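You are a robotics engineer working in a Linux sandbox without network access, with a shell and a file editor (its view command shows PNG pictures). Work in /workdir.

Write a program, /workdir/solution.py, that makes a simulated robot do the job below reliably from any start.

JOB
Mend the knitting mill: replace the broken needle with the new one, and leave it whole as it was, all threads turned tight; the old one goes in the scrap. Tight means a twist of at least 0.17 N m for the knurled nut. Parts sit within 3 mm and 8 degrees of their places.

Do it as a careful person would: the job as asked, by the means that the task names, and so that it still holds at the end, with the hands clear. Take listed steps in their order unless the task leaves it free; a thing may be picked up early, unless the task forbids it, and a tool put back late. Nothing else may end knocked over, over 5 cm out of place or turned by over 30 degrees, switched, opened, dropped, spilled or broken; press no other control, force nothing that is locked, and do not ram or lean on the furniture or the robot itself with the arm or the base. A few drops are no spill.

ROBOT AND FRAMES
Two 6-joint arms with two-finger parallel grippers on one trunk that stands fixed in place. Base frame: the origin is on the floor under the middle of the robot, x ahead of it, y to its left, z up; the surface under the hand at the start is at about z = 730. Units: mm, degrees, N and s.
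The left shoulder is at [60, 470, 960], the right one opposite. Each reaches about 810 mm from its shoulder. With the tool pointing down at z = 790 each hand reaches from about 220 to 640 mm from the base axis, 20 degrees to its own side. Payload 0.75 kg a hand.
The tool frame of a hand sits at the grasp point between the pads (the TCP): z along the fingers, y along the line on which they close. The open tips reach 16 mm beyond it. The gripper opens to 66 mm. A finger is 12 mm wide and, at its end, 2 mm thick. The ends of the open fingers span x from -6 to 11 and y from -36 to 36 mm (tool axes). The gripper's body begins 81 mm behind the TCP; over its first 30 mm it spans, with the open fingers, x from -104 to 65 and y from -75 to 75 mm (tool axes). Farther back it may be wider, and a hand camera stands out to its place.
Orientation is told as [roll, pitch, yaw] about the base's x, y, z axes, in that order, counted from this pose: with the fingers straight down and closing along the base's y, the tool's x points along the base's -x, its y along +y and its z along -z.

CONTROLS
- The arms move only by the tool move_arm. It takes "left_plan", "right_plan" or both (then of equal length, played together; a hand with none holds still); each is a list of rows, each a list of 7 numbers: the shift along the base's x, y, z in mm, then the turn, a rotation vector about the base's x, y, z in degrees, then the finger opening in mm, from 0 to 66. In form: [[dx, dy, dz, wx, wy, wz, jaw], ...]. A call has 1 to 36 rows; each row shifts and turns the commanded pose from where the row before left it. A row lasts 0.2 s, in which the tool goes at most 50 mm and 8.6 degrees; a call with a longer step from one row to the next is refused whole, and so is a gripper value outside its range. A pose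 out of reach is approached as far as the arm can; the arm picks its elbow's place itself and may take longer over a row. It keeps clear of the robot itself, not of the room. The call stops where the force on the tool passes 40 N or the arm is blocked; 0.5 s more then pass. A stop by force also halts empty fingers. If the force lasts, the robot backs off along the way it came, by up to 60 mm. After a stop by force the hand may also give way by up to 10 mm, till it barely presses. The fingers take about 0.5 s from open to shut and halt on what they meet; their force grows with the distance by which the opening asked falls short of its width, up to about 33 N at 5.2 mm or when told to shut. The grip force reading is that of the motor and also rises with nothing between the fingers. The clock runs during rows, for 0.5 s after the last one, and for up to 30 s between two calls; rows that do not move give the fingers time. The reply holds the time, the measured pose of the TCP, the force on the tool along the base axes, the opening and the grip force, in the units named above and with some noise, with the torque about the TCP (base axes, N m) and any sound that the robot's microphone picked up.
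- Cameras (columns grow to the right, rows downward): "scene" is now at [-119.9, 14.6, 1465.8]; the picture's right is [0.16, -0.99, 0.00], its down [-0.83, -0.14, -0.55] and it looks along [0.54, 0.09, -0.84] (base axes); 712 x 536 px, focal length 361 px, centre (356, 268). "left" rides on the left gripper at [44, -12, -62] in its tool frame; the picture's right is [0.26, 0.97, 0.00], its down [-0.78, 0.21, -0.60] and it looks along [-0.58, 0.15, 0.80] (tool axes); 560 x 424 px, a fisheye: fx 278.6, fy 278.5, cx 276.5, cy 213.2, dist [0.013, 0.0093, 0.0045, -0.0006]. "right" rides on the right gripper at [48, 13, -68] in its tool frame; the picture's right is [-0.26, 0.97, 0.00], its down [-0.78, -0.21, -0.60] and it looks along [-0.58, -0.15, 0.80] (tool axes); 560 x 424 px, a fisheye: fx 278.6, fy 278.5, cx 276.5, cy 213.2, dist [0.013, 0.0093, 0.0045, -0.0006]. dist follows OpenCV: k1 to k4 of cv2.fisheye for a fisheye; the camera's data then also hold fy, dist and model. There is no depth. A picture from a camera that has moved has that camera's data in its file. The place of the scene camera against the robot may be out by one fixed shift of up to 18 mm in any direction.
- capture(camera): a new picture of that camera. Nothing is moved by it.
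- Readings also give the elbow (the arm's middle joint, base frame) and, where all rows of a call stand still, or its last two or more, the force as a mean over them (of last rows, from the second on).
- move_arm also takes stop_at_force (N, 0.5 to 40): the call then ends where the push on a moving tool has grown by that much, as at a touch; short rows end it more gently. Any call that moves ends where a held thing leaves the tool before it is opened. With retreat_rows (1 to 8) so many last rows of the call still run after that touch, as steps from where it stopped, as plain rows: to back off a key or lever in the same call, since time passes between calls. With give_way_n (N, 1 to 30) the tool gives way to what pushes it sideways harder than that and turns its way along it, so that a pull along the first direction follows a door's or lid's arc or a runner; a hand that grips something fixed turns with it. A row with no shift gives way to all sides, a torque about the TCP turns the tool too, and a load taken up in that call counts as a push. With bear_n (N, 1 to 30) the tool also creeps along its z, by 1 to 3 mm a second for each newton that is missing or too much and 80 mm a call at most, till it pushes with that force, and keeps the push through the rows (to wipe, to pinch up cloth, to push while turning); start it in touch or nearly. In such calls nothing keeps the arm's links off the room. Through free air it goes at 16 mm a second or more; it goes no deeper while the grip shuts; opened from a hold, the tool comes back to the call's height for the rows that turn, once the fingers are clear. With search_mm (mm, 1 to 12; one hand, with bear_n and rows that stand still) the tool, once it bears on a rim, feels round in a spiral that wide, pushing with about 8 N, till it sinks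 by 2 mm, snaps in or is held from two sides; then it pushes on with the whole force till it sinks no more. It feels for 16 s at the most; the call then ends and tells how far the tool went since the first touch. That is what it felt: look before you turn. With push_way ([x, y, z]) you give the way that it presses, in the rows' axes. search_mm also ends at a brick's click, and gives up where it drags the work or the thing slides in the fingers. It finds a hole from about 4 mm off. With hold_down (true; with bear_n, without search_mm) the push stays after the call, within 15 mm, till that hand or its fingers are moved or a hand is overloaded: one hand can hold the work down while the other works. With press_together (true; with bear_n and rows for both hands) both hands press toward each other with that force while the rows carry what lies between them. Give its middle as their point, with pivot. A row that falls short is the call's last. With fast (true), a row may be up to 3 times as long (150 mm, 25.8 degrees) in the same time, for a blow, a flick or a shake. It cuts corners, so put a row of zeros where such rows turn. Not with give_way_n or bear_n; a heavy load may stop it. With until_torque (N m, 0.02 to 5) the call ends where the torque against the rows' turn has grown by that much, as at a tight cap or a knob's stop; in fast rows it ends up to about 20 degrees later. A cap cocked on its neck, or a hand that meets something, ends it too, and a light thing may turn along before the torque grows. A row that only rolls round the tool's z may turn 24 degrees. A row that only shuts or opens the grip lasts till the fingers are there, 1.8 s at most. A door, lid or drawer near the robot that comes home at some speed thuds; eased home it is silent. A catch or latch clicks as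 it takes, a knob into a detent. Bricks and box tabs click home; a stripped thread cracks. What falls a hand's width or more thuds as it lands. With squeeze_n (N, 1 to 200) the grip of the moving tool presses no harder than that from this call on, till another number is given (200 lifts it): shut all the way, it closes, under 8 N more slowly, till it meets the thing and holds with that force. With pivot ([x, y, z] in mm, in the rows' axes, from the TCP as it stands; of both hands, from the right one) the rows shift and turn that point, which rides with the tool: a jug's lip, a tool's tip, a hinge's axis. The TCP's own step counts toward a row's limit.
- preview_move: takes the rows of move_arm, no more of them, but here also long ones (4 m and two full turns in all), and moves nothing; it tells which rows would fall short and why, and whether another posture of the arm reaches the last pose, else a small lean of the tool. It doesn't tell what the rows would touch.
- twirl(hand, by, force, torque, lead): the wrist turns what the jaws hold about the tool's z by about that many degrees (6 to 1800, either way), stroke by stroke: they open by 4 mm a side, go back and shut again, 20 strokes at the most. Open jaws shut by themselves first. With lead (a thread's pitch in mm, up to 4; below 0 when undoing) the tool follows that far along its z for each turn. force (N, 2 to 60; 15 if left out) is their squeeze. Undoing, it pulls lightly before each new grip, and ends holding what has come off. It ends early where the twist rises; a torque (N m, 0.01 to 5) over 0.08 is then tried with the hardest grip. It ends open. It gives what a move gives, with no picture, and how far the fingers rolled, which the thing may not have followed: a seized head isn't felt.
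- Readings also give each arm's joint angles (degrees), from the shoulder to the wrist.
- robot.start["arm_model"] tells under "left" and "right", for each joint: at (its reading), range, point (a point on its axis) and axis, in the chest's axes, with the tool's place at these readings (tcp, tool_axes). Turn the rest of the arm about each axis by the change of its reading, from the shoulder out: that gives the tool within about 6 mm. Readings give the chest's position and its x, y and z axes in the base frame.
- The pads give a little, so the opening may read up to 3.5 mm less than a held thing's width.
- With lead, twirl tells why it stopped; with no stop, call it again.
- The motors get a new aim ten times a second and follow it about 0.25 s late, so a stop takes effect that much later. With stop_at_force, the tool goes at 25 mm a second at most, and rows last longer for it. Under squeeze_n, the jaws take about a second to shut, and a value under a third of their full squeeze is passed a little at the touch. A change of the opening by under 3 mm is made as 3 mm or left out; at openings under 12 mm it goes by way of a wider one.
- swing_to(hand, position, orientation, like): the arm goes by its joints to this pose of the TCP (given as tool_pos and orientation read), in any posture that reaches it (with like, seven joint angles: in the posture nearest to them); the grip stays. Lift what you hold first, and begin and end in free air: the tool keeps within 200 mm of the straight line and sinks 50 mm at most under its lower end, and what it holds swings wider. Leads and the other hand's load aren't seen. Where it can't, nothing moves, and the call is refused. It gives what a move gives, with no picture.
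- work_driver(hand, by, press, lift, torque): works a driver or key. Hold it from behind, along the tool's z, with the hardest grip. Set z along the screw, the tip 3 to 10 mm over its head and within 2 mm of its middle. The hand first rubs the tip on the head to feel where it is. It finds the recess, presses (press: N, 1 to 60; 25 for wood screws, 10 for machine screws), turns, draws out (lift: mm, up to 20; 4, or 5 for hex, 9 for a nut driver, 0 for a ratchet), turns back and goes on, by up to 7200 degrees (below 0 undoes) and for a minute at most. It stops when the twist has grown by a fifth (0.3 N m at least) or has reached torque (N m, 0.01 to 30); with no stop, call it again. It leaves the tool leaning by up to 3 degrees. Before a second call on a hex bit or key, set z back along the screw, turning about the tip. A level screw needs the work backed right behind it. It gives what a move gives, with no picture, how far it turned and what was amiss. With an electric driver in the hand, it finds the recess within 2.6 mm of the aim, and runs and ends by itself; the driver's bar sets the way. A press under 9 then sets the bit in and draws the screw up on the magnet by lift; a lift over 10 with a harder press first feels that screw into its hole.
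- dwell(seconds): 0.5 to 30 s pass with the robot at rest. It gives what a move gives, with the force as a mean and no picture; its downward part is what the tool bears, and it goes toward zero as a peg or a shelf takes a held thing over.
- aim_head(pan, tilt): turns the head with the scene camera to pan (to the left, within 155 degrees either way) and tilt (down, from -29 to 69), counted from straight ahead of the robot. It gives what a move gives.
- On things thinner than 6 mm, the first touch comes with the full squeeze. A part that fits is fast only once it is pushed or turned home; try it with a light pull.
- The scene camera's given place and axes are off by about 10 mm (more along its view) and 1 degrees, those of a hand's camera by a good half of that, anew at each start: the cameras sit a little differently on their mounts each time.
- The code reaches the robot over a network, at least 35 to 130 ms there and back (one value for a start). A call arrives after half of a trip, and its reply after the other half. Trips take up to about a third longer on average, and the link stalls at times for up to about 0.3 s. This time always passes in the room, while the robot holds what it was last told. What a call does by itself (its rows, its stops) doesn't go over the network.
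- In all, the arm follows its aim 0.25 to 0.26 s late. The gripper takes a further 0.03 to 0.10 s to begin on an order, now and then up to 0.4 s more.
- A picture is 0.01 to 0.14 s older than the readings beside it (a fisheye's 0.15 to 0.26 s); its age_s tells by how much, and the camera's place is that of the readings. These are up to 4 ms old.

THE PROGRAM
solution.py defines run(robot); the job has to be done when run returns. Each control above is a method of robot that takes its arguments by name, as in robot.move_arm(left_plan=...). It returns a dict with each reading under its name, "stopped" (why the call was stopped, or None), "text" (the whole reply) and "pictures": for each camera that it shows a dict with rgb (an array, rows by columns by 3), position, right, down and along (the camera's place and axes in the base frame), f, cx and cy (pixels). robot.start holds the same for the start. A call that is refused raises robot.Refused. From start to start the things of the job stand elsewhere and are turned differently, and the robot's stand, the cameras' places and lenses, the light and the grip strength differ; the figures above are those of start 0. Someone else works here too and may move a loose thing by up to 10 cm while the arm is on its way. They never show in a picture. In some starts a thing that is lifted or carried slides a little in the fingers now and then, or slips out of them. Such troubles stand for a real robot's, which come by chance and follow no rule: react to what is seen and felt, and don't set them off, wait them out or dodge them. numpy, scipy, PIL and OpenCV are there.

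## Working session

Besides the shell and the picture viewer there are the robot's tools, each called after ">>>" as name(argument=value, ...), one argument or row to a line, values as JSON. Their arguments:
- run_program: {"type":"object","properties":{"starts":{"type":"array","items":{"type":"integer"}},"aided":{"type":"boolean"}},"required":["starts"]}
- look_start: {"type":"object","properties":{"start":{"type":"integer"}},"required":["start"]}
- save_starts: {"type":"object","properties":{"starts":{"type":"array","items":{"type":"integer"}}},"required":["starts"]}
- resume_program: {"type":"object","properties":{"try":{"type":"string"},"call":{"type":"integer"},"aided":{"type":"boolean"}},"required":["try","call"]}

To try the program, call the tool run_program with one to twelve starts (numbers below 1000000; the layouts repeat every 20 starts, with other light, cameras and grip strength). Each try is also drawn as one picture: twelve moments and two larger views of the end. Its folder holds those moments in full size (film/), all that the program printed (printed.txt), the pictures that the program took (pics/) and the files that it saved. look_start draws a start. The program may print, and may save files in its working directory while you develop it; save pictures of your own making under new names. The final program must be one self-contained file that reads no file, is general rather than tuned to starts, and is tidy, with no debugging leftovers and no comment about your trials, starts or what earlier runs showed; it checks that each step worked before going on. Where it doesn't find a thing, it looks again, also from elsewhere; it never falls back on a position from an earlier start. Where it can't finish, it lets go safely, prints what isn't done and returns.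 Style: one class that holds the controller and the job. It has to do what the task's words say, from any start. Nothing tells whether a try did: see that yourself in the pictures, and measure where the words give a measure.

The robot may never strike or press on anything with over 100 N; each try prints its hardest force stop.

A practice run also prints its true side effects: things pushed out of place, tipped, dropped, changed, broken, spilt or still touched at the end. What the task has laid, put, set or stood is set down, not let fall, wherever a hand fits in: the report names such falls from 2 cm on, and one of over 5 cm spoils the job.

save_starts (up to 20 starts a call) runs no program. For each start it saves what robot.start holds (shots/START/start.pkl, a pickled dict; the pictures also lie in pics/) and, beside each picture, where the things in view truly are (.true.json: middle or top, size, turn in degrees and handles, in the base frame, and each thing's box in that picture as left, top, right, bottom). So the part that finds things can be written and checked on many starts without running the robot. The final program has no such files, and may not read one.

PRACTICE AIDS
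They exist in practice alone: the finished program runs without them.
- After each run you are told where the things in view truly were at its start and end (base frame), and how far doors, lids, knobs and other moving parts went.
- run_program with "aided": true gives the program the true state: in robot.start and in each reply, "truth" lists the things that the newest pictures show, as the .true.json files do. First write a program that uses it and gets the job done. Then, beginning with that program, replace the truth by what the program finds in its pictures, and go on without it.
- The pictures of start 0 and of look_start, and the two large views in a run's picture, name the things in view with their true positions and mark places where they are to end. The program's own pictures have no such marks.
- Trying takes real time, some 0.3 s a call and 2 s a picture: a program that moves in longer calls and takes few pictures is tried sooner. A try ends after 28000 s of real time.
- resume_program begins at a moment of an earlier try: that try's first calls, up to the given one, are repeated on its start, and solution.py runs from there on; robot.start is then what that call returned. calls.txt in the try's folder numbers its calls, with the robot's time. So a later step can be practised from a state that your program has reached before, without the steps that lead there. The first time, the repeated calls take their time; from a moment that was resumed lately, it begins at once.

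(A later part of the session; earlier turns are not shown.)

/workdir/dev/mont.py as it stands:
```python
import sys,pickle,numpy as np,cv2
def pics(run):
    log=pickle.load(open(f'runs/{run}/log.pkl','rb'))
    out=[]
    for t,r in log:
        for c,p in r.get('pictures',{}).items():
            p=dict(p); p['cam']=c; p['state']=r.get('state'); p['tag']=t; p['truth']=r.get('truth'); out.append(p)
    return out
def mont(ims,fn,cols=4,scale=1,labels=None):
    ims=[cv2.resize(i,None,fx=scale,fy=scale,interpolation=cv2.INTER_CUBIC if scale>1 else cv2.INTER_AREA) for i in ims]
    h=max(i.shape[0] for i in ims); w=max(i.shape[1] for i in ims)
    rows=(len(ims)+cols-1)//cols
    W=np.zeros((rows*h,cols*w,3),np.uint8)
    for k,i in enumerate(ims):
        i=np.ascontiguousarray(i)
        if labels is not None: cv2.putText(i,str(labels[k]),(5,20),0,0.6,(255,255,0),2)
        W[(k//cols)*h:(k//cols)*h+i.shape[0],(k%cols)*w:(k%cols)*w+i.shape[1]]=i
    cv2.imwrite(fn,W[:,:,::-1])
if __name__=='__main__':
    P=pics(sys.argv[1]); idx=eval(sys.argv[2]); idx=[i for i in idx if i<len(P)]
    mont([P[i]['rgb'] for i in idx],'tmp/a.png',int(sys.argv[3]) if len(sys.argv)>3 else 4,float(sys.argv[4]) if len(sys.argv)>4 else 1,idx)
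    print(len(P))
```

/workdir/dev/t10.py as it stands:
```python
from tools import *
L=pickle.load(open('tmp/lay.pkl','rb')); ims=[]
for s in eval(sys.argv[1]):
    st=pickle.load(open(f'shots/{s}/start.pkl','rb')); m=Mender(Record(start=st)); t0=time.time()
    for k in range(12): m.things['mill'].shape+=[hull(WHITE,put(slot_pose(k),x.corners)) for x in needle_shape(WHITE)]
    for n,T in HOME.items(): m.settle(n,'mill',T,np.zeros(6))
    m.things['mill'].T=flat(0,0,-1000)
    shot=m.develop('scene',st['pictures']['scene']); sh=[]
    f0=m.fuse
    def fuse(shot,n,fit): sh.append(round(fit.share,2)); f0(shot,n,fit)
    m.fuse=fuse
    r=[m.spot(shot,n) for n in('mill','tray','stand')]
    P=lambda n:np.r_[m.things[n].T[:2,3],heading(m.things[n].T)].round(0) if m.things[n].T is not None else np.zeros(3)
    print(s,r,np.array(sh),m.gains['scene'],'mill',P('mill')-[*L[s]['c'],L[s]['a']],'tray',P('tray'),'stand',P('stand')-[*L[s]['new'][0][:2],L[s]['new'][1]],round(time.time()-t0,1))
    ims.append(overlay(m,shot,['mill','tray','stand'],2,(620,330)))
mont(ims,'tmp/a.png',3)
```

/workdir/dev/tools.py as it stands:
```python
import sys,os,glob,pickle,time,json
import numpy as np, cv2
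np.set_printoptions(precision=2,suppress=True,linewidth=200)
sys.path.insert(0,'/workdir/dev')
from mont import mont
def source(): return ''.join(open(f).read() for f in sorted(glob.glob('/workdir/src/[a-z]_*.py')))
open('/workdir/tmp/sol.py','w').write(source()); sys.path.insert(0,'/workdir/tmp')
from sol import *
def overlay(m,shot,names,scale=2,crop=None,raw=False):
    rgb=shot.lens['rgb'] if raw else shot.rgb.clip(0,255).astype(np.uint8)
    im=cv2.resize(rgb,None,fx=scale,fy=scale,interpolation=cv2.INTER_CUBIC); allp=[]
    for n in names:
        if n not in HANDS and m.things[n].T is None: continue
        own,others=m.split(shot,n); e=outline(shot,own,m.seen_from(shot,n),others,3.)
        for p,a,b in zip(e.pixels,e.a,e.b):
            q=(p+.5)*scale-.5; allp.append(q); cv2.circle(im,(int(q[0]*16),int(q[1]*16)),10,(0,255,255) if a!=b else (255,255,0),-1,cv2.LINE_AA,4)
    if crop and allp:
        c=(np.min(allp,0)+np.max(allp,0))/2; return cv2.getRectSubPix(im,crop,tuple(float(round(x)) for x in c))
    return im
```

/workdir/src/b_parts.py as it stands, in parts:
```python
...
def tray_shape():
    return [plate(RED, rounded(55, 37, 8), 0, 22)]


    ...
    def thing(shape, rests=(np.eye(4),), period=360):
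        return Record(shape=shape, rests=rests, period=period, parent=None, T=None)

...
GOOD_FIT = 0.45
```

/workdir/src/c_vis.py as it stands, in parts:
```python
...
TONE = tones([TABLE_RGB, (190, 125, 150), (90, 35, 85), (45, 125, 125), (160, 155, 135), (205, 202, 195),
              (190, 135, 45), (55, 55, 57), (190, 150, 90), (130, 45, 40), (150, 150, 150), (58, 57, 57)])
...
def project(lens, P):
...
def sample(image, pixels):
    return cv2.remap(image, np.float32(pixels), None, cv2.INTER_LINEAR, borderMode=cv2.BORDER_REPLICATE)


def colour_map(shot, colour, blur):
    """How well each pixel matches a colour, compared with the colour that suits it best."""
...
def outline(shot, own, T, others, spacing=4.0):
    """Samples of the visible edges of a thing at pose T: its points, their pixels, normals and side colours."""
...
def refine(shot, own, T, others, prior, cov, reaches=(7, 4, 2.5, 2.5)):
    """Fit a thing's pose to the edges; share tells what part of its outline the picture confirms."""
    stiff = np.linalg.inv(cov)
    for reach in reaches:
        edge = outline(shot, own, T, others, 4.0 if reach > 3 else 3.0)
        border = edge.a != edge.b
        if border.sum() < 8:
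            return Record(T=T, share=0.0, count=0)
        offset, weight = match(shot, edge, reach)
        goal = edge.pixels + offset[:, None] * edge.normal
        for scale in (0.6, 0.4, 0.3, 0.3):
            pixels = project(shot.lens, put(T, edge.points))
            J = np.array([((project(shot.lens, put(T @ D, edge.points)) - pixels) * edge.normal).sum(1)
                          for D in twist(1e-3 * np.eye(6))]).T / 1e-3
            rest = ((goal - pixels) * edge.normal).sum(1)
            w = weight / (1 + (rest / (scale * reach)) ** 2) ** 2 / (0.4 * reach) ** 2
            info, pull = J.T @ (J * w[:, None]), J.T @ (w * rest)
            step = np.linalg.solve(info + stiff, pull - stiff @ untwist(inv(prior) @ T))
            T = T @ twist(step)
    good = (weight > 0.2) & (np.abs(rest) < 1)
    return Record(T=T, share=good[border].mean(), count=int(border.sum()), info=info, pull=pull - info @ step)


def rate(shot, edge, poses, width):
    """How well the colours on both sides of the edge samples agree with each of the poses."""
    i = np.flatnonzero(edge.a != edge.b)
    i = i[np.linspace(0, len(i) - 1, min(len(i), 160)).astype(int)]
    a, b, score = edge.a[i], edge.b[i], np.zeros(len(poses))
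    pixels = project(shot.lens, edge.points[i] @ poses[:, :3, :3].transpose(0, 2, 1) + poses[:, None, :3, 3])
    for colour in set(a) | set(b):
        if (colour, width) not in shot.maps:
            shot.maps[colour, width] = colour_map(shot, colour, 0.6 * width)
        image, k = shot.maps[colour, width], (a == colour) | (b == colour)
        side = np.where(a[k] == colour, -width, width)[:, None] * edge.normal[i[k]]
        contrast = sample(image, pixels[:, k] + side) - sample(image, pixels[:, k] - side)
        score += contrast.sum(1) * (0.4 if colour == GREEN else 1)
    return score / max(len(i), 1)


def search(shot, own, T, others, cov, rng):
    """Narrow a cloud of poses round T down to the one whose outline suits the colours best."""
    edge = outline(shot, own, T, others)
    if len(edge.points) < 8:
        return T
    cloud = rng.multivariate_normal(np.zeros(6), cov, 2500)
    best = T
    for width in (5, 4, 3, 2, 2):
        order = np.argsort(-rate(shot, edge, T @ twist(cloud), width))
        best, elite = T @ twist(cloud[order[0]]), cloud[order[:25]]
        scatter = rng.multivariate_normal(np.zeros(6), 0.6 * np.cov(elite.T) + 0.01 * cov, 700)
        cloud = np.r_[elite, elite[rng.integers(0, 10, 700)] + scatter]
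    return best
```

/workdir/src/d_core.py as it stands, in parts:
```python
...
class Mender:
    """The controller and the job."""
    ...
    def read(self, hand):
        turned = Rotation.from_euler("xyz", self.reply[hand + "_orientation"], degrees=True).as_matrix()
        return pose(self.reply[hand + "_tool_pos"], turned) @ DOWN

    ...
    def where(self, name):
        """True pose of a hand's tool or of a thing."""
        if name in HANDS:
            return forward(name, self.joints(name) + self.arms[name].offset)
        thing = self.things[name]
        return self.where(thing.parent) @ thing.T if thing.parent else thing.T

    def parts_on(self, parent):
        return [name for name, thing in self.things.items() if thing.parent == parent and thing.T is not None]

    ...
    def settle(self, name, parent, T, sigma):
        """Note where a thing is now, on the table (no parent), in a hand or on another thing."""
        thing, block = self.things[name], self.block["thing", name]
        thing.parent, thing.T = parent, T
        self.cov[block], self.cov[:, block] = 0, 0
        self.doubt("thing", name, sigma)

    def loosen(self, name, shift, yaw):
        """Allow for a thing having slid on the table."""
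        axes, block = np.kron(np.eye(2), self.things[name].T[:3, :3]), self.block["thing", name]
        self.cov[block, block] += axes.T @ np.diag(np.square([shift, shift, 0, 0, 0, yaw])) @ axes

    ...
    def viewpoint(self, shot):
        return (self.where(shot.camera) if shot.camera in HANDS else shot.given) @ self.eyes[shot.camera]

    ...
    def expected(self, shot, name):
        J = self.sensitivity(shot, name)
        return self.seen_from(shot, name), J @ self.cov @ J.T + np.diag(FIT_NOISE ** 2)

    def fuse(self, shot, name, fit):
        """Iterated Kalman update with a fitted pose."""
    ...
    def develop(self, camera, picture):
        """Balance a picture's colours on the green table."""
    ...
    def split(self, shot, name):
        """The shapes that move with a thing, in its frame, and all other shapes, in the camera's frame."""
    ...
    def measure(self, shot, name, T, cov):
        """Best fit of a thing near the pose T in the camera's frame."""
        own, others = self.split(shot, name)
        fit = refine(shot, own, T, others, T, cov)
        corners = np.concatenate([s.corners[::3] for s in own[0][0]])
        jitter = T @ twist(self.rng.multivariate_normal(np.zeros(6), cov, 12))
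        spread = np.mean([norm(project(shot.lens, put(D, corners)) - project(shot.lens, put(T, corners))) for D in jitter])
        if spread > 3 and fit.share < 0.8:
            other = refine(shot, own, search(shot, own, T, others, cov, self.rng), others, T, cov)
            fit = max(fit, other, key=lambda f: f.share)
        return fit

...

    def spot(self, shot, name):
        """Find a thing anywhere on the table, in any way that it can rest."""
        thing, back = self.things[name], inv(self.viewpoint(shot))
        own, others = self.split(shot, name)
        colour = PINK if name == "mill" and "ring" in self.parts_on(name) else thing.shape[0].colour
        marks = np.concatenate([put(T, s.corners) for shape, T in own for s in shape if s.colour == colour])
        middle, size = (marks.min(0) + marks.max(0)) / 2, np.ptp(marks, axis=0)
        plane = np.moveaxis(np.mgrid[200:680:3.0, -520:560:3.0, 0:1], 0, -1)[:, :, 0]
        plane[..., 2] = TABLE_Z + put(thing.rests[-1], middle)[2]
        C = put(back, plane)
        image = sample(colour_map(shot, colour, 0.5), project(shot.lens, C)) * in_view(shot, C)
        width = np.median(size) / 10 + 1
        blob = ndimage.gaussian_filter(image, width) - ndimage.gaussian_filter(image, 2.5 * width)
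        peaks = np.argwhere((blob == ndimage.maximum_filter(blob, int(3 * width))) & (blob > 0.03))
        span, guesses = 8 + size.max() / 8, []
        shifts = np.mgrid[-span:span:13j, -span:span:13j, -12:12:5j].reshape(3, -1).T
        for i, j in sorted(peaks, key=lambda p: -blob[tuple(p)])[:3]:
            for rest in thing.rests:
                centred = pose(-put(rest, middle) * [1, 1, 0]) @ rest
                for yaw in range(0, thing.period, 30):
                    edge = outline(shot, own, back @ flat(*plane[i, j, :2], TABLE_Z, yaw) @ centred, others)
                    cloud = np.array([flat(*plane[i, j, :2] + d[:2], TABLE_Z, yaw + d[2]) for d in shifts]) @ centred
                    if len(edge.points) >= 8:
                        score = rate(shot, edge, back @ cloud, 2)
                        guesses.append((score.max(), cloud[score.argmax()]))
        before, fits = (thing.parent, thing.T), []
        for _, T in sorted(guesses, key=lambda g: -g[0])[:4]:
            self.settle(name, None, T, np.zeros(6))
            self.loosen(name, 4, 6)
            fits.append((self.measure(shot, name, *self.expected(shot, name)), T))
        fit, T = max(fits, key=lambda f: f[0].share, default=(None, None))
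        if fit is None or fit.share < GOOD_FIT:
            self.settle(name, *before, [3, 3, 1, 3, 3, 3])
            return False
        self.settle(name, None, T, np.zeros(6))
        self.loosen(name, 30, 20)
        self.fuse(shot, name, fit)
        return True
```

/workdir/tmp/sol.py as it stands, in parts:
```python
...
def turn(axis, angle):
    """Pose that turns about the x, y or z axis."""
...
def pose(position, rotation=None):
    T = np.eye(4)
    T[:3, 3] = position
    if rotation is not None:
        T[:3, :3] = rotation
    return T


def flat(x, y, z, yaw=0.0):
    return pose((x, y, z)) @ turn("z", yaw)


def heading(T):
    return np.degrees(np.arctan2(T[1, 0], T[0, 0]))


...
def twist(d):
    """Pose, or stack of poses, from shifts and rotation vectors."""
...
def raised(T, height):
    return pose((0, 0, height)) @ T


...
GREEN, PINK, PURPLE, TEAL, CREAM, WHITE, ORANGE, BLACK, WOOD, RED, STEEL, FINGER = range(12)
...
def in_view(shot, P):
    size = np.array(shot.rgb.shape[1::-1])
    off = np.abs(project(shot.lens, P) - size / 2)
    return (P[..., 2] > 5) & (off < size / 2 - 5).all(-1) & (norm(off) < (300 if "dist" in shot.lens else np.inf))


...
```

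```bash
cd /workdir && python - <<'EOF'
import re
s=open('src/c_vis.py').read()
old=s[s.index('def rate('):s.index('def search(')]
new='''def rate(shot, edge, poses, width):
    """How well the colours on both sides of the edge samples agree with each of the poses; rare colours count more."""
    i = np.flatnonzero(edge.a != edge.b)
    pair = np.minimum(edge.a[i], edge.b[i]) * len(TONE) + np.maximum(edge.a[i], edge.b[i])
    i = i[np.argsort(pair, kind="stable")]
    ends = np.cumsum(np.bincount(pair)[np.sort(pair)] ** -0.5)
    i = i[np.searchsorted(ends, np.linspace(0, ends[-1], min(2 * len(i), 180)))]
    a, b, score = edge.a[i], edge.b[i], np.zeros(len(poses))
    pixels = project(shot.lens, edge.points[i] @ poses[:, :3, :3].transpose(0, 2, 1) + poses[:, None, :3, 3])
    for colour in set(a) | set(b):
        if (colour, width) not in shot.maps:
            shot.maps[colour, width] = colour_map(shot, colour, 0.6 * width)
        image, k = shot.maps[colour, width], (a == colour) | (b == colour)
        side = np.where(a[k] == colour, -width, width)[:, None] * edge.normal[i[k]]
        contrast = sample(image, pixels[:, k] + side) - sample(image, pixels[:, k] - side)
        score += contrast.sum(1) * (0.4 if colour == GREEN else 1)
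    return score / len(i)


'''
s=s.replace(old,new)
s=s.replace('''    if len(edge.points) < 8:
        return T
    cloud''','''    if (edge.a != edge.b).sum() < 8:
        return T
    cloud''')
s=s.replace('return Record(T=T, share=0.0, count=0)','return Record(T=T, share=0.0, score=0.0)')
s=s.replace('''    return Record(T=T, share=good[border].mean(), count=int(border.sum()), info=info, pull=pull - info @ step)''','''    return Record(T=T, share=good[border].mean(), score=rate(shot, edge, T[None], 1.5)[0], info=info,
                  pull=pull - info @ step)''')
open('src/c_vis.py','w').write(s)
s=open('src/d_core.py').read()
old=s[s.index('        span, guesses = 8'):s.index('        if fit is None or')]
new='''
        def sweep(x, y, first_yaw, span):
            guesses, shifts = [], np.mgrid[-span:span:11j, -span:span:11j, -12:12:5j].reshape(3, -1).T
            for rest in thing.rests:
                centred = pose(-put(rest, middle) * [1, 1, 0]) @ rest
                for yaw in first_yaw + np.arange(0, thing.period, 30):
                    edge = outline(shot, own, back @ flat(x, y, TABLE_Z, yaw) @ centred, others)
                    if (edge.a != edge.b).sum() >= 8:
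                        cloud = twist((shifts + [x, y, yaw]) @ np.eye(6)[[0, 1, 5]] + [0, 0, TABLE_Z, 0, 0, 0])
                        score = rate(shot, edge, back @ cloud @ centred, 2)
                        guesses.append((score.max(), cloud[score.argmax()], centred))
            return guesses

        guesses = []
        for i, j in sorted(peaks, key=lambda p: -blob[tuple(p)])[:3]:
            guesses += sweep(*plane[i, j, :2], 0, 8 + size.max() / 8)
        if guesses:
            best = max(guesses, key=lambda g: g[0])[1]
            guesses = sweep(*best[:2, 3], heading(best), 6)
        before, fits = (thing.parent, thing.T), []
        for _, place, centred in sorted(guesses, key=lambda g: -g[0])[:3]:
            self.settle(name, None, place @ centred, np.zeros(6))
            self.loosen(name, 3, 5)
            fits.append((self.measure(shot, name, *self.expected(shot, name)), place @ centred))
        fit, T = max(fits, key=lambda f: f[0].score, default=(None, None))
'''
s=s.replace(old,new).replace("key=lambda f: f.share)","key=lambda f: f.score)")
open('src/d_core.py','w').write(s)
EOF
sed -i 's/sh.append(round(fit.share,2))/sh.extend([fit.share,fit.score])/' dev/t10.py; python dev/t10.py "range(20)"
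```

```text
0 [False, True, True] [0.69 0.57 0.61 0.61] [1.44 1.57 1.57] mill [-315.  -19.    5.] tray [524. 172.  91.] stand [ 12. -24. 180.] 2.7
1 [True, True, True] [0.8  0.76 0.57 0.57 0.8  0.7 ] [1.61 1.82 1.91] mill [ -8. -17.   0.] tray [477. 290. 112.] stand [ -5. -11. 180.] 2.6
2 [False, True, True] [0.6  0.55 0.57 0.65] [1.16 1.28 1.24] mill [-285.   89.  -51.] tray [554. 204.  89.] stand [ 32. -17. 179.] 2.9
3 [True, True, True] [0.49 0.45 0.62 0.6  0.65 0.69] [1.33 1.46 1.43] mill [-36. -16. -61.] tray [419. 390. 124.] stand [-46. -11. 179.] 3.0
4 [False, True, True] [0.6  0.52 0.6  0.61] [1.09 1.23 1.32] mill [-320.  155.  -22.] tray [501. 310.  71.] stand [ -6.  -6. 170.] 3.0
5 [True, False, True] [0.54 0.48 0.55 0.61] [1.33 1.45 1.45] mill [-13. -23.  89.] tray [0. 0. 0.] stand [-16. -21.  -4.] 3.0
6 [True, False, True] [0.81 0.77 0.75 0.79] [1.4  1.55 1.56] mill [-6. 15.  0.] tray [0. 0. 0.] stand [ -5.  23. 178.] 2.5
7 [True, True, True] [0.83 0.69 0.48 0.58 0.64 0.78] [1.5  1.7  1.73] mill [ -5. -14.   0.] tray [409. 173.  99.] stand [ -6. -11. 177.] 2.7
8 [True, True, True] [0.86 0.8  0.62 0.54 0.54 0.68] [1.95 2.1  2.07] mill [13.  4.  1.] tray [468. 273.  60.] stand [ 14.  11. 181.] 2.4
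9 [True, False, True] [0.81 0.69 0.64 0.8 ] [1.18 1.28 1.26] mill [ -8. -13.  -1.] tray [0. 0. 0.] stand [-12.  -8. 175.] 2.7
10 [False, True, True] [0.56 0.55 0.57 0.72] [1.71 1.76 1.67] mill [-387.   -7.   10.] tray [480. 322. 104.] stand [  6.  13. 182.] 2.4
11 [False, True, True] [0.62 0.54 0.66 0.68] [1.28 1.44 1.5 ] mill [-300.   32.  -23.] tray [487. 350. 103.] stand [  3.  19. 179.] 3.0
12 [False, True, True] [0.66 0.58 0.62 0.7 ] [1.38 1.63 1.69] mill [-314.  -43.   -1.] tray [411. 356. 103.] stand [-13.  23. 177.] 2.7
13 [True, True, True] [0.48 0.45 0.58 0.51 0.63 0.6 ] [1.08 1.43 1.54] mill [ -2.  -8. -31.] tray [478. 263.  79.] stand [ -7. -15. 179.] 2.8
14 [False, True, True] [0.77 0.6  0.74 0.84] [1.37 1.48 1.42] mill [-300.  -32.  -23.] tray [529. 196.  90.] stand [12. 25. -5.] 2.6
15 [True, True, True] [0.73 0.54 0.51 0.59 0.62 0.71] [1.08 1.2  1.13] mill [  0.  15. 181.] tray [437. 260. 102.] stand [ 1. 26.  5.] 2.6
16 [True, True, True] [0.54 0.47 0.5  0.58 0.54 0.72] [1.1  1.31 1.3 ] mill [-19.  -5.  29.] tray [485. 177. 116.] stand [-21.  -1.   1.] 2.6
17 [True, True, True] [0.54 0.47 0.61 0.56 0.61 0.66] [1.25 1.45 1.45] mill [-22.  17. -59.] tray [443. 175.  78.] stand [-21.  30.  -3.] 2.7
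18 [False, True, True] [0.64 0.53 0.64 0.75] [1.19 1.34 1.36] mill [-290.   34.  -37.] tray [501. 261.  75.] stand [  9.  -8. 175.] 2.9
19 [True, True, True] [0.79 0.66 0.66 0.59 0.7  0.68] [1.29 1.45 1.42] mill [-19.  -4.   0.] tray [457. 347.  88.] stand [-20.   3.   2.] 2.3
```

```bash
cd /workdir && python dev/t10.py "[3,5,13,15,16,17]" >/dev/null && cat > dev/t11.py <<'EOF'
from tools import *
ims=[]
for s in (0,3,13):
    st=pickle.load(open(f'shots/{s}/start.pkl','rb')); m=Mender(Record(start=st))
    shot=m.develop('scene',st['pictures']['scene'])
    f=lambda x:cv2.resize(np.ascontiguousarray(x[130:360,250:560]),None,fx=1.5,fy=1.5)
    ims+=[f(shot.rgb.clip(0,255).astype(np.uint8))]+[f((np.stack([colour_map(shot,c,0.5) for c in cs],-1)*255).astype(np.uint8)) for cs in((PINK,TEAL,PURPLE),(RED,WOOD,BLACK),(WHITE,GREEN,CREAM))]
mont(ims,'tmp/b.png',4)
a=cv2.imread('tmp/a.png'); b=cv2.imread('tmp/b.png'); cv2.imwrite('tmp/a.png',np.vstack([a,b]))
EOF
python dev/t11.py
```

```text
(no output)
```

View /workdir/tmp/a.png

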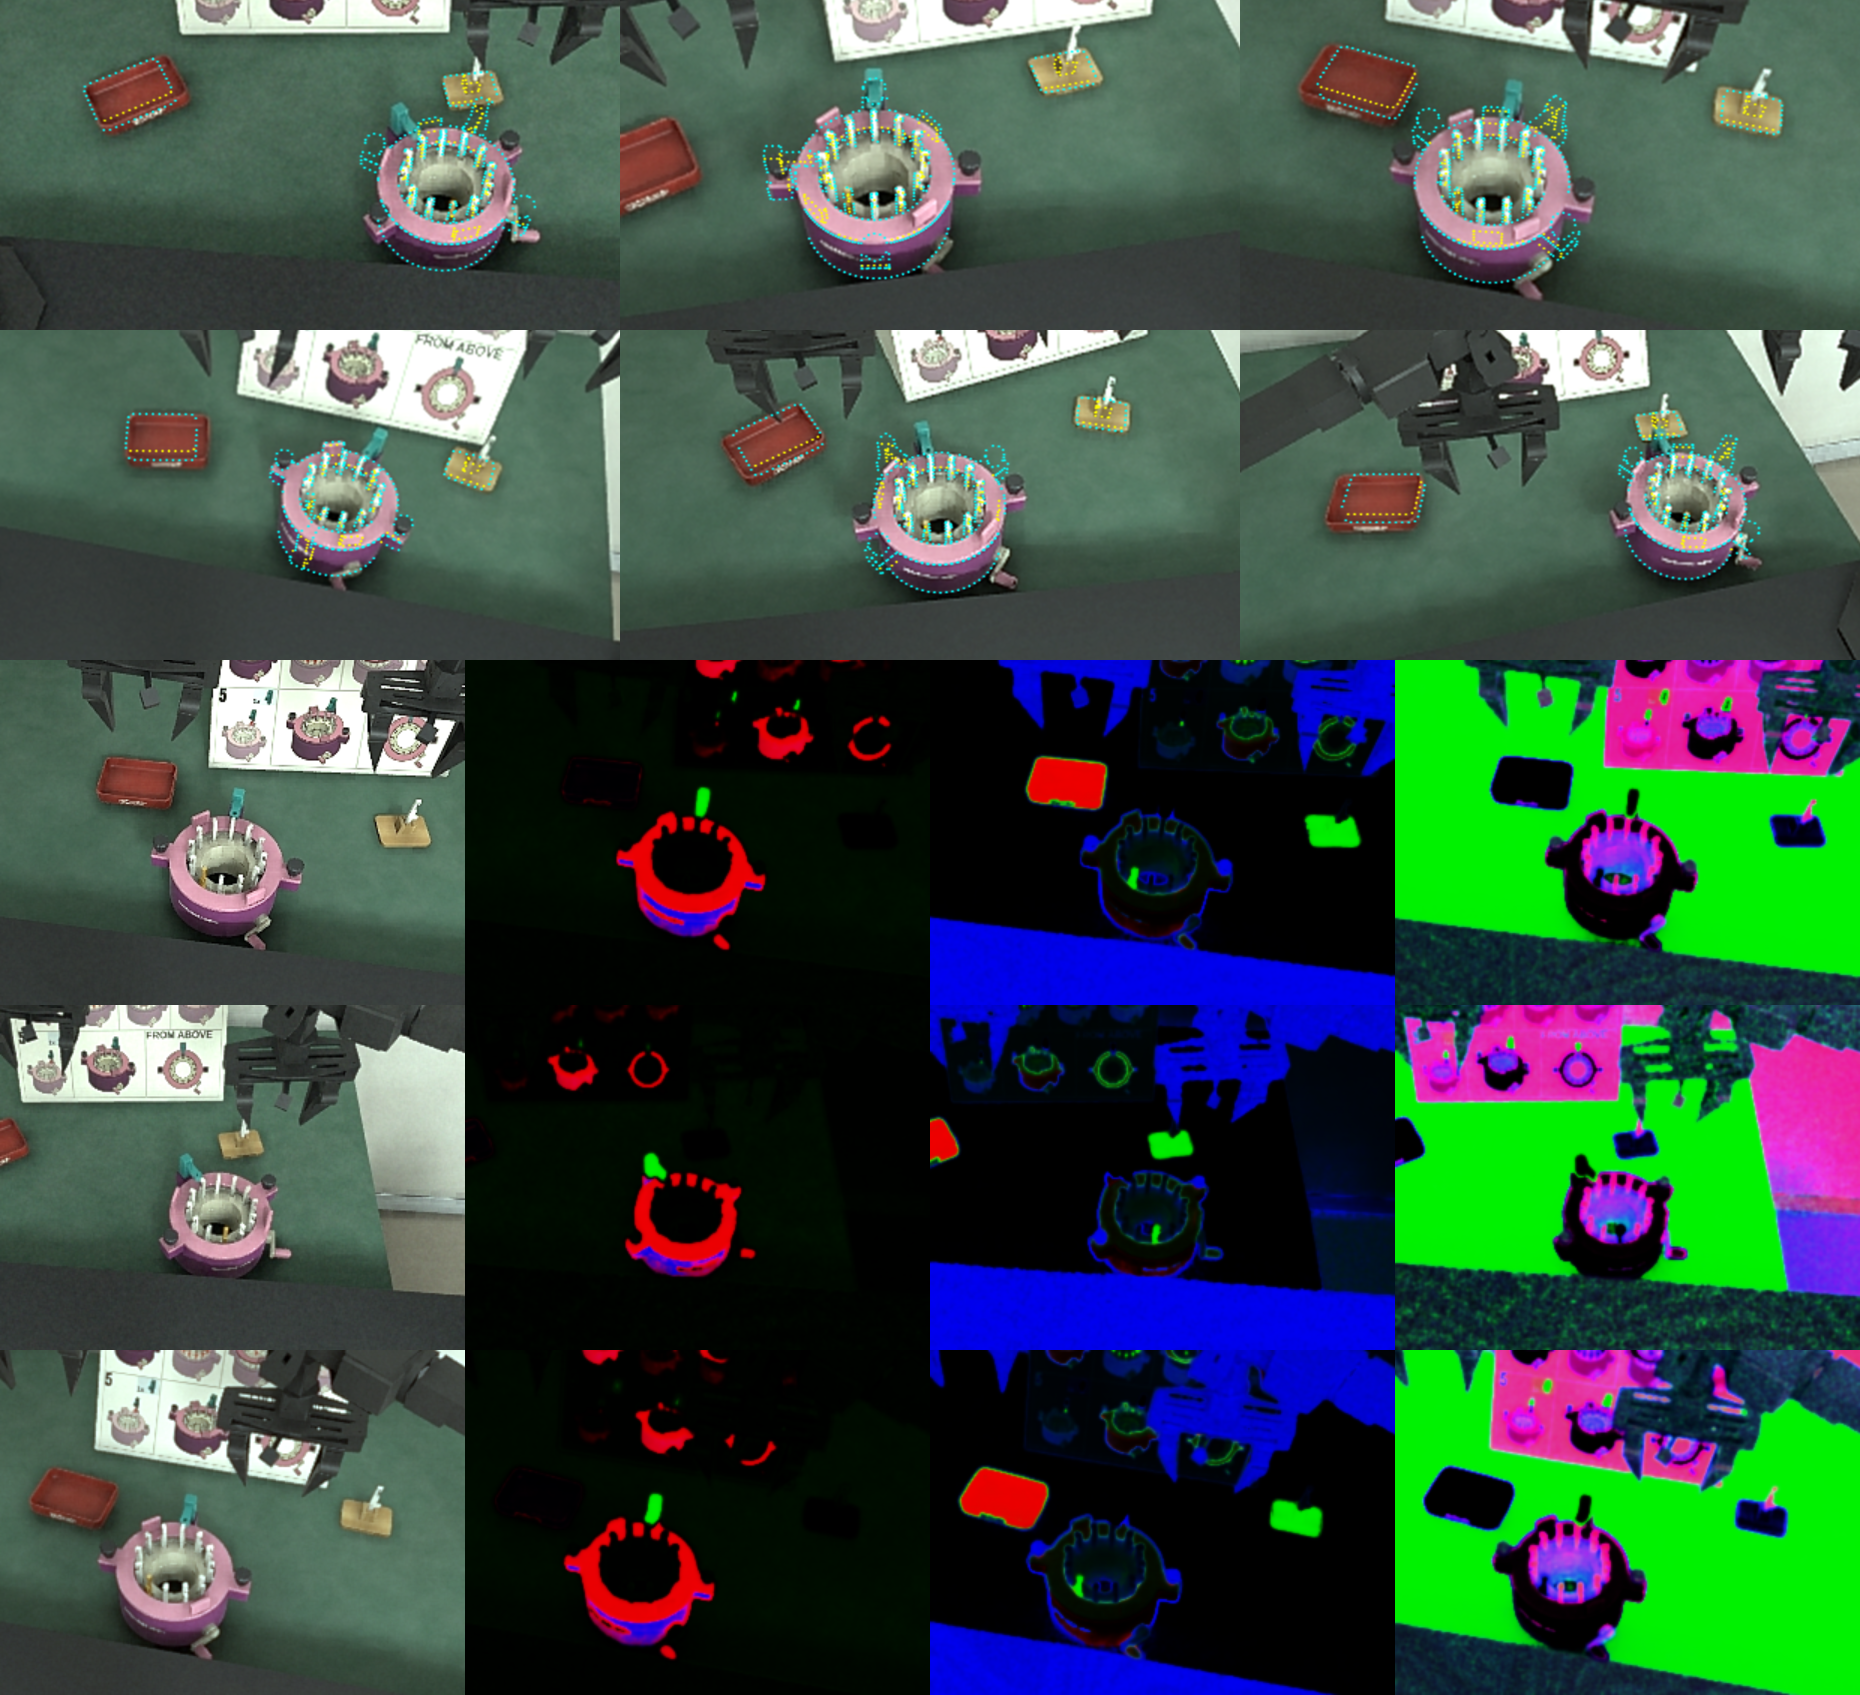

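```bash
cd /workdir && python - <<'EOF'
s=open('src/d_core.py').read()
old=s[s.index('    def spot('):]
new='''    def spot(self, shot, name):
        """Find a thing anywhere on the table, in any way that it can rest."""
        thing, eye = self.things[name], self.viewpoint(shot)
        own, others = self.split(shot, name)
        colour = PINK if name == "mill" and "ring" in self.parts_on(name) else thing.shape[0].colour
        marks = np.concatenate([put(T, s.corners) for shape, T in own for s in shape if s.colour == colour])
        middle, size = (marks.min(0) + marks.max(0)) / 2, np.ptp(marks, axis=0)
        rests = [pose(-put(rest, middle) * [1, 1, 0]) @ rest for rest in thing.rests]
        plane = np.moveaxis(np.mgrid[200:680:3.0, -520:560:3.0, 0:1], 0, -1)[:, :, 0]
        C = put(inv(eye), plane + UP * (TABLE_Z + put(rests[-1], middle)[2]))
        image = sample(colour_map(shot, colour, 0.5), project(shot.lens, C)) * in_view(shot, C)
        width = np.median(size) / 9 + 1
        blob = ndimage.gaussian_filter(image, width) - ndimage.gaussian_filter(image, 2.5 * width)
        peaks = np.argwhere((blob == ndimage.maximum_filter(blob, int(3 * width))) & (blob > 0.03))

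        def sweep(place, span, keep):
            """Fits for the best few of all rests and headings round a place on the table."""
            shifts = twist(np.mgrid[-span:span:11j, -span:span:11j, 0:1, 0:1, 0:1, -12:12:5j].reshape(6, -1).T)
            guesses = []
            for rest in rests:
                for yaw in range(0, thing.period, 30):
                    edge = outline(shot, own, place @ turn("z", yaw) @ rest, others)
                    if (edge.a != edge.b).sum() >= 8:
                        cloud = place @ turn("z", yaw) @ shifts @ rest
                        score = rate(shot, edge, cloud, 2)
                        guesses.append((score.max(), cloud[score.argmax()], rest))
            return [(self.measure(shot, name, T, np.diag([4, 4, 4, 2, 2, 5]) ** 2), rest)
                    for _, T, rest in sorted(guesses, key=lambda g: -g[0])[:keep]]

        fits = [f for i, j in sorted(peaks, key=lambda p: -blob[tuple(p)])[:3]
                for f in sweep(inv(eye) @ raised(pose(plane[i, j]), TABLE_Z), 8 + size.max() / 6, 1)]
        if not fits:
            return False
        fit, rest = max(fits, key=lambda f: f[0].score)
        fit, rest = max(fits + sweep(fit.T @ inv(rest), 4, 3), key=lambda f: f[0].score)
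        if fit.share < GOOD_FIT:
            return False
        place = eye @ fit.T @ inv(rest)
        self.settle(name, None, flat(*place[:2, 3], TABLE_Z, heading(place)) @ rest, np.zeros(6))
        self.loosen(name, 30, 20)
        self.fuse(shot, name, fit)
        return True

'''
open('src/d_core.py','w').write(s.replace(old,new))
EOF
sed -i 's/rounded(55, 37, 8), 0, 22/rounded(62, 41, 8), 0, 22/' src/b_parts.py; python dev/t10.py "range(20)"
```

```text
0 [True, True, True] [0.74 0.78 0.78 0.78 0.64 0.65] [1.44 1.57 1.57] mill [  7. -17.   1.] tray [520. 168.  89.] stand [  7. -11. 180.] 3.4
1 [True, True, True] [0.78 0.76 0.55 0.75 0.58 0.66] [1.61 1.82 1.91] mill [  2. -13.   0.] tray [484. 281. 112.] stand [ -1. -18.  12.] 2.6
2 [False, True, True] [0.6  0.69 0.48 0.63] [1.16 1.28 1.24] mill [-285.   89.  -51.] tray [554. 215.  90.] stand [ 38. -19. 182.] 2.9
3 [False, True, True] [0.73 0.87 0.64 0.78] [1.33 1.46 1.43] mill [-296.   41.  -38.] tray [440. 372. 125.] stand [-26.  -6.  -1.] 2.5
4 [False, True, True] [0.81 0.86 0.66 0.66] [1.09 1.23 1.32] mill [-320.  155.  -22.] tray [485. 300.  69.] stand [-11.  -8. 182.] 4.0
5 [False, True, True] [0.61 0.58 0.48 0.56] [1.33 1.45 1.45] mill [-307.   34.    7.] tray [432. 240. 109.] stand [ 14. -11.  -2.] 3.2
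6 [True, True, True] [0.81 0.76 0.74 0.82 0.72 0.79] [1.4  1.55 1.56] mill [1. 3. 0.] tray [484. 213.  95.] stand [  3.  10. 177.] 2.6
7 [True, True, True] [0.84 0.7  0.61 0.82 0.64 0.79] [1.5  1.7  1.73] mill [  1. -14.   0.] tray [413. 163.  89.] stand [  1. -11. 178.] 2.2
8 [True, True, True] [0.84 0.78 0.74 0.87 0.58 0.7 ] [1.95 2.1  2.07] mill [16.  3.  1.] tray [466. 283.  60.] stand [ 18.   8. 182.] 2.7
9 [True, True, True] [0.82 0.72 0.92 0.88 0.64 0.8 ] [1.18 1.28 1.26] mill [  3. -11.   0.] tray [469. 211.  91.] stand [  1.  -7. 176.] 2.0
10 [True, True, True] [0.81 0.74 0.63 0.85 0.64 0.75] [1.71 1.76 1.67] mill [-5. 13.  1.] tray [468. 302. 103.] stand [-4. 19.  6.] 2.6
11 [False, True, True] [0.59 0.75 0.59 0.75] [1.28 1.44 1.5 ] mill [-300.   32.  -23.] tray [464. 329. 103.] stand [-13.  20. 179.] 3.5
12 [False, True, True] [0.83 0.86 0.64 0.74] [1.38 1.63 1.69] mill [-314.  -43.   -1.] tray [405. 347. 103.] stand [-18.  23.  -5.] 2.5
13 [True, True, True] [0.75 0.75 0.61 0.74 0.69 0.63] [1.08 1.43 1.54] mill [  1. -12.  -1.] tray [478. 267.  78.] stand [ -5. -20. 180.] 3.4
14 [False, True, True] [0.65 0.8  0.68 0.85] [1.37 1.48 1.42] mill [-300.  -32.  -23.] tray [523. 187.  89.] stand [ 10.  25. 175.] 2.7
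15 [True, True, True] [0.81 0.67 0.75 0.8  0.71 0.69] [1.08 1.2  1.13] mill [10. 15.  1.] tray [446. 253. 102.] stand [ 15.  26. -11.] 2.1
16 [False, True, True] [0.74 0.82 0.64 0.73] [1.1  1.31 1.3 ] mill [-312.   37.   -7.] tray [494. 168. 119.] stand [ -1. -10. 182.] 3.3
17 [False, True, True] [0.68 0.72 0.64 0.65] [1.25 1.45 1.45] mill [-320.  269.   -6.] tray [466. 175.  77.] stand [  7.  20. 177.] 2.5
18 [False, True, True] [0.75 0.82 0.64 0.73] [1.19 1.34 1.36] mill [-290.   34.  -37.] tray [488. 251.  73.] stand [ 4. -8. -5.] 3.6
19 [True, True, True] [0.77 0.67 0.88 0.84 0.75 0.7 ] [1.29 1.45 1.42] mill [0. 2. 0.] tray [471. 362.  89.] stand [0. 3. 1.] 2.0
```

```bash
cd /workdir && python - <<'EOF'
s=open('src/d_core.py').read()
s=s.replace("blob = ndimage.gaussian_filter(image, width) - ndimage.gaussian_filter(image, 2.5 * width)","blob = np.subtract(*[ndimage.gaussian_filter(image, k * width, mode=\"constant\") for k in (1, 2.5)])")
s=s.replace("np.mgrid[200:680:3.0","np.mgrid[170:680:3.0")
open('src/d_core.py','w').write(s)
EOF
python dev/t10.py "range(20)" | cut -c1-150
```

```text
0 [True, True, True] [0.78 0.8  0.67 0.78 0.56 0.65] [1.44 1.57 1.57] mill [  2. -17.   1.] tray [514. 173.  90.] stand [  5. -11.  -8.] 3.4
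1 [True, True, True] [0.76 0.74 0.6  0.75 0.72 0.63] [1.61 1.82 1.91] mill [  3. -14.   1.] tray [484. 281. 112.] stand [  7.  -9. 180.] 2.1
2 [True, True, True] [0.71 0.71 0.71 0.81 0.66 0.69] [1.16 1.28 1.24] mill [ 14. -15.  -1.] tray [529. 216.  91.] stand [ 14. -10.  -1.] 3.1
3 [True, True, True] [0.76 0.75 0.78 0.81 0.71 0.67] [1.33 1.46 1.43] mill [  3. -15.   0.] tray [464. 382. 127.] stand [  2. -10.  -3.] 3.0
4 [True, True, True] [0.74 0.73 0.77 0.85 0.55 0.64] [1.09 1.23 1.32] mill [ -7. -12.   0.] tray [488. 305.  69.] stand [-5. -9.  1.] 3.9
5 [True, True, True] [0.76 0.75 0.55 0.64 0.61 0.64] [1.33 1.45 1.45] mill [ -3. -15.   0.] tray [403. 218. 109.] stand [ -5. -13.  -2.] 3.6
6 [True, True, True] [0.84 0.76 0.69 0.82 0.75 0.8 ] [1.4  1.55 1.56] mill [1. 3. 0.] tray [483. 212.  95.] stand [ 3.  9. -2.] 2.7
7 [True, True, True] [0.83 0.7  0.61 0.82 0.68 0.78] [1.5  1.7  1.73] mill [  1. -13.   0.] tray [413. 165.  89.] stand [  2.  -9. 178.] 1.9
8 [True, True, True] [0.87 0.78 0.77 0.87 0.54 0.67] [1.95 2.1  2.07] mill [14.  3.  1.] tray [464. 282.  59.] stand [ 18.   6. 177.] 2.2
9 [True, True, True] [0.82 0.68 0.92 0.88 0.59 0.8 ] [1.18 1.28 1.26] mill [  3. -11.   0.] tray [470. 212.  91.] stand [ 0. -6. -4.] 1.9
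10 [True, True, True] [0.85 0.73 0.64 0.84 0.61 0.75] [1.71 1.76 1.67] mill [-5. 13.  1.] tray [469. 304. 104.] stand [ -4.  19. 185.] 2.0
11 [True, True, True] [0.75 0.75 0.58 0.78 0.64 0.66] [1.28 1.44 1.5 ] mill [2. 1. 1.] tray [471. 329. 103.] stand [0. 7. 0.] 3.0
12 [True, True, True] [0.78 0.73 0.74 0.85 0.54 0.68] [1.38 1.63 1.69] mill [ 3.  7. -1.] tray [419. 349. 103.] stand [ 0.  5. -1.] 2.5
13 [True, True, True] [0.77 0.72 0.59 0.74 0.66 0.64] [1.08 1.43 1.54] mill [  1. -12.  -1.] tray [478. 267.  77.] stand [ -5. -20. 180.] 3.3
14 [True, True, True] [0.8  0.69 0.7  0.81 0.72 0.81] [1.37 1.48 1.42] mill [17. 11.  0.] tray [529. 185.  88.] stand [17. 19. -5.] 2.4
15 [True, True, True] [0.79 0.66 0.78 0.8  0.6  0.67] [1.08 1.2  1.13] mill [10. 16.  1.] tray [446. 254. 102.] stand [ 10.  22. 186.] 2.4
16 [True, True, True] [0.8  0.71 0.73 0.8  0.75 0.7 ] [1.1  1.31 1.3 ] mill [  3. -13.   0.] tray [501. 175. 119.] stand [ 6. -9. -1.] 2.5
17 [True, True, True] [0.77 0.66 0.74 0.78 0.7  0.74] [1.25 1.45 1.45] mill [1. 5. 1.] tray [461. 170.  78.] stand [  6.  15. 179.] 2.2
18 [True, True, True] [0.75 0.75 0.78 0.86 0.71 0.73] [1.19 1.34 1.36] mill [  6. -15.   0.] tray [487. 255.  73.] stand [  5. -10.  -3.] 3.2
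19 [True, True, True] [0.77 0.69 0.88 0.84 0.58 0.7 ] [1.29 1.45 1.42] mill [0. 2. 1.] tray [471. 362.  89.] stand [  0.   3. 182.] 1.9
```

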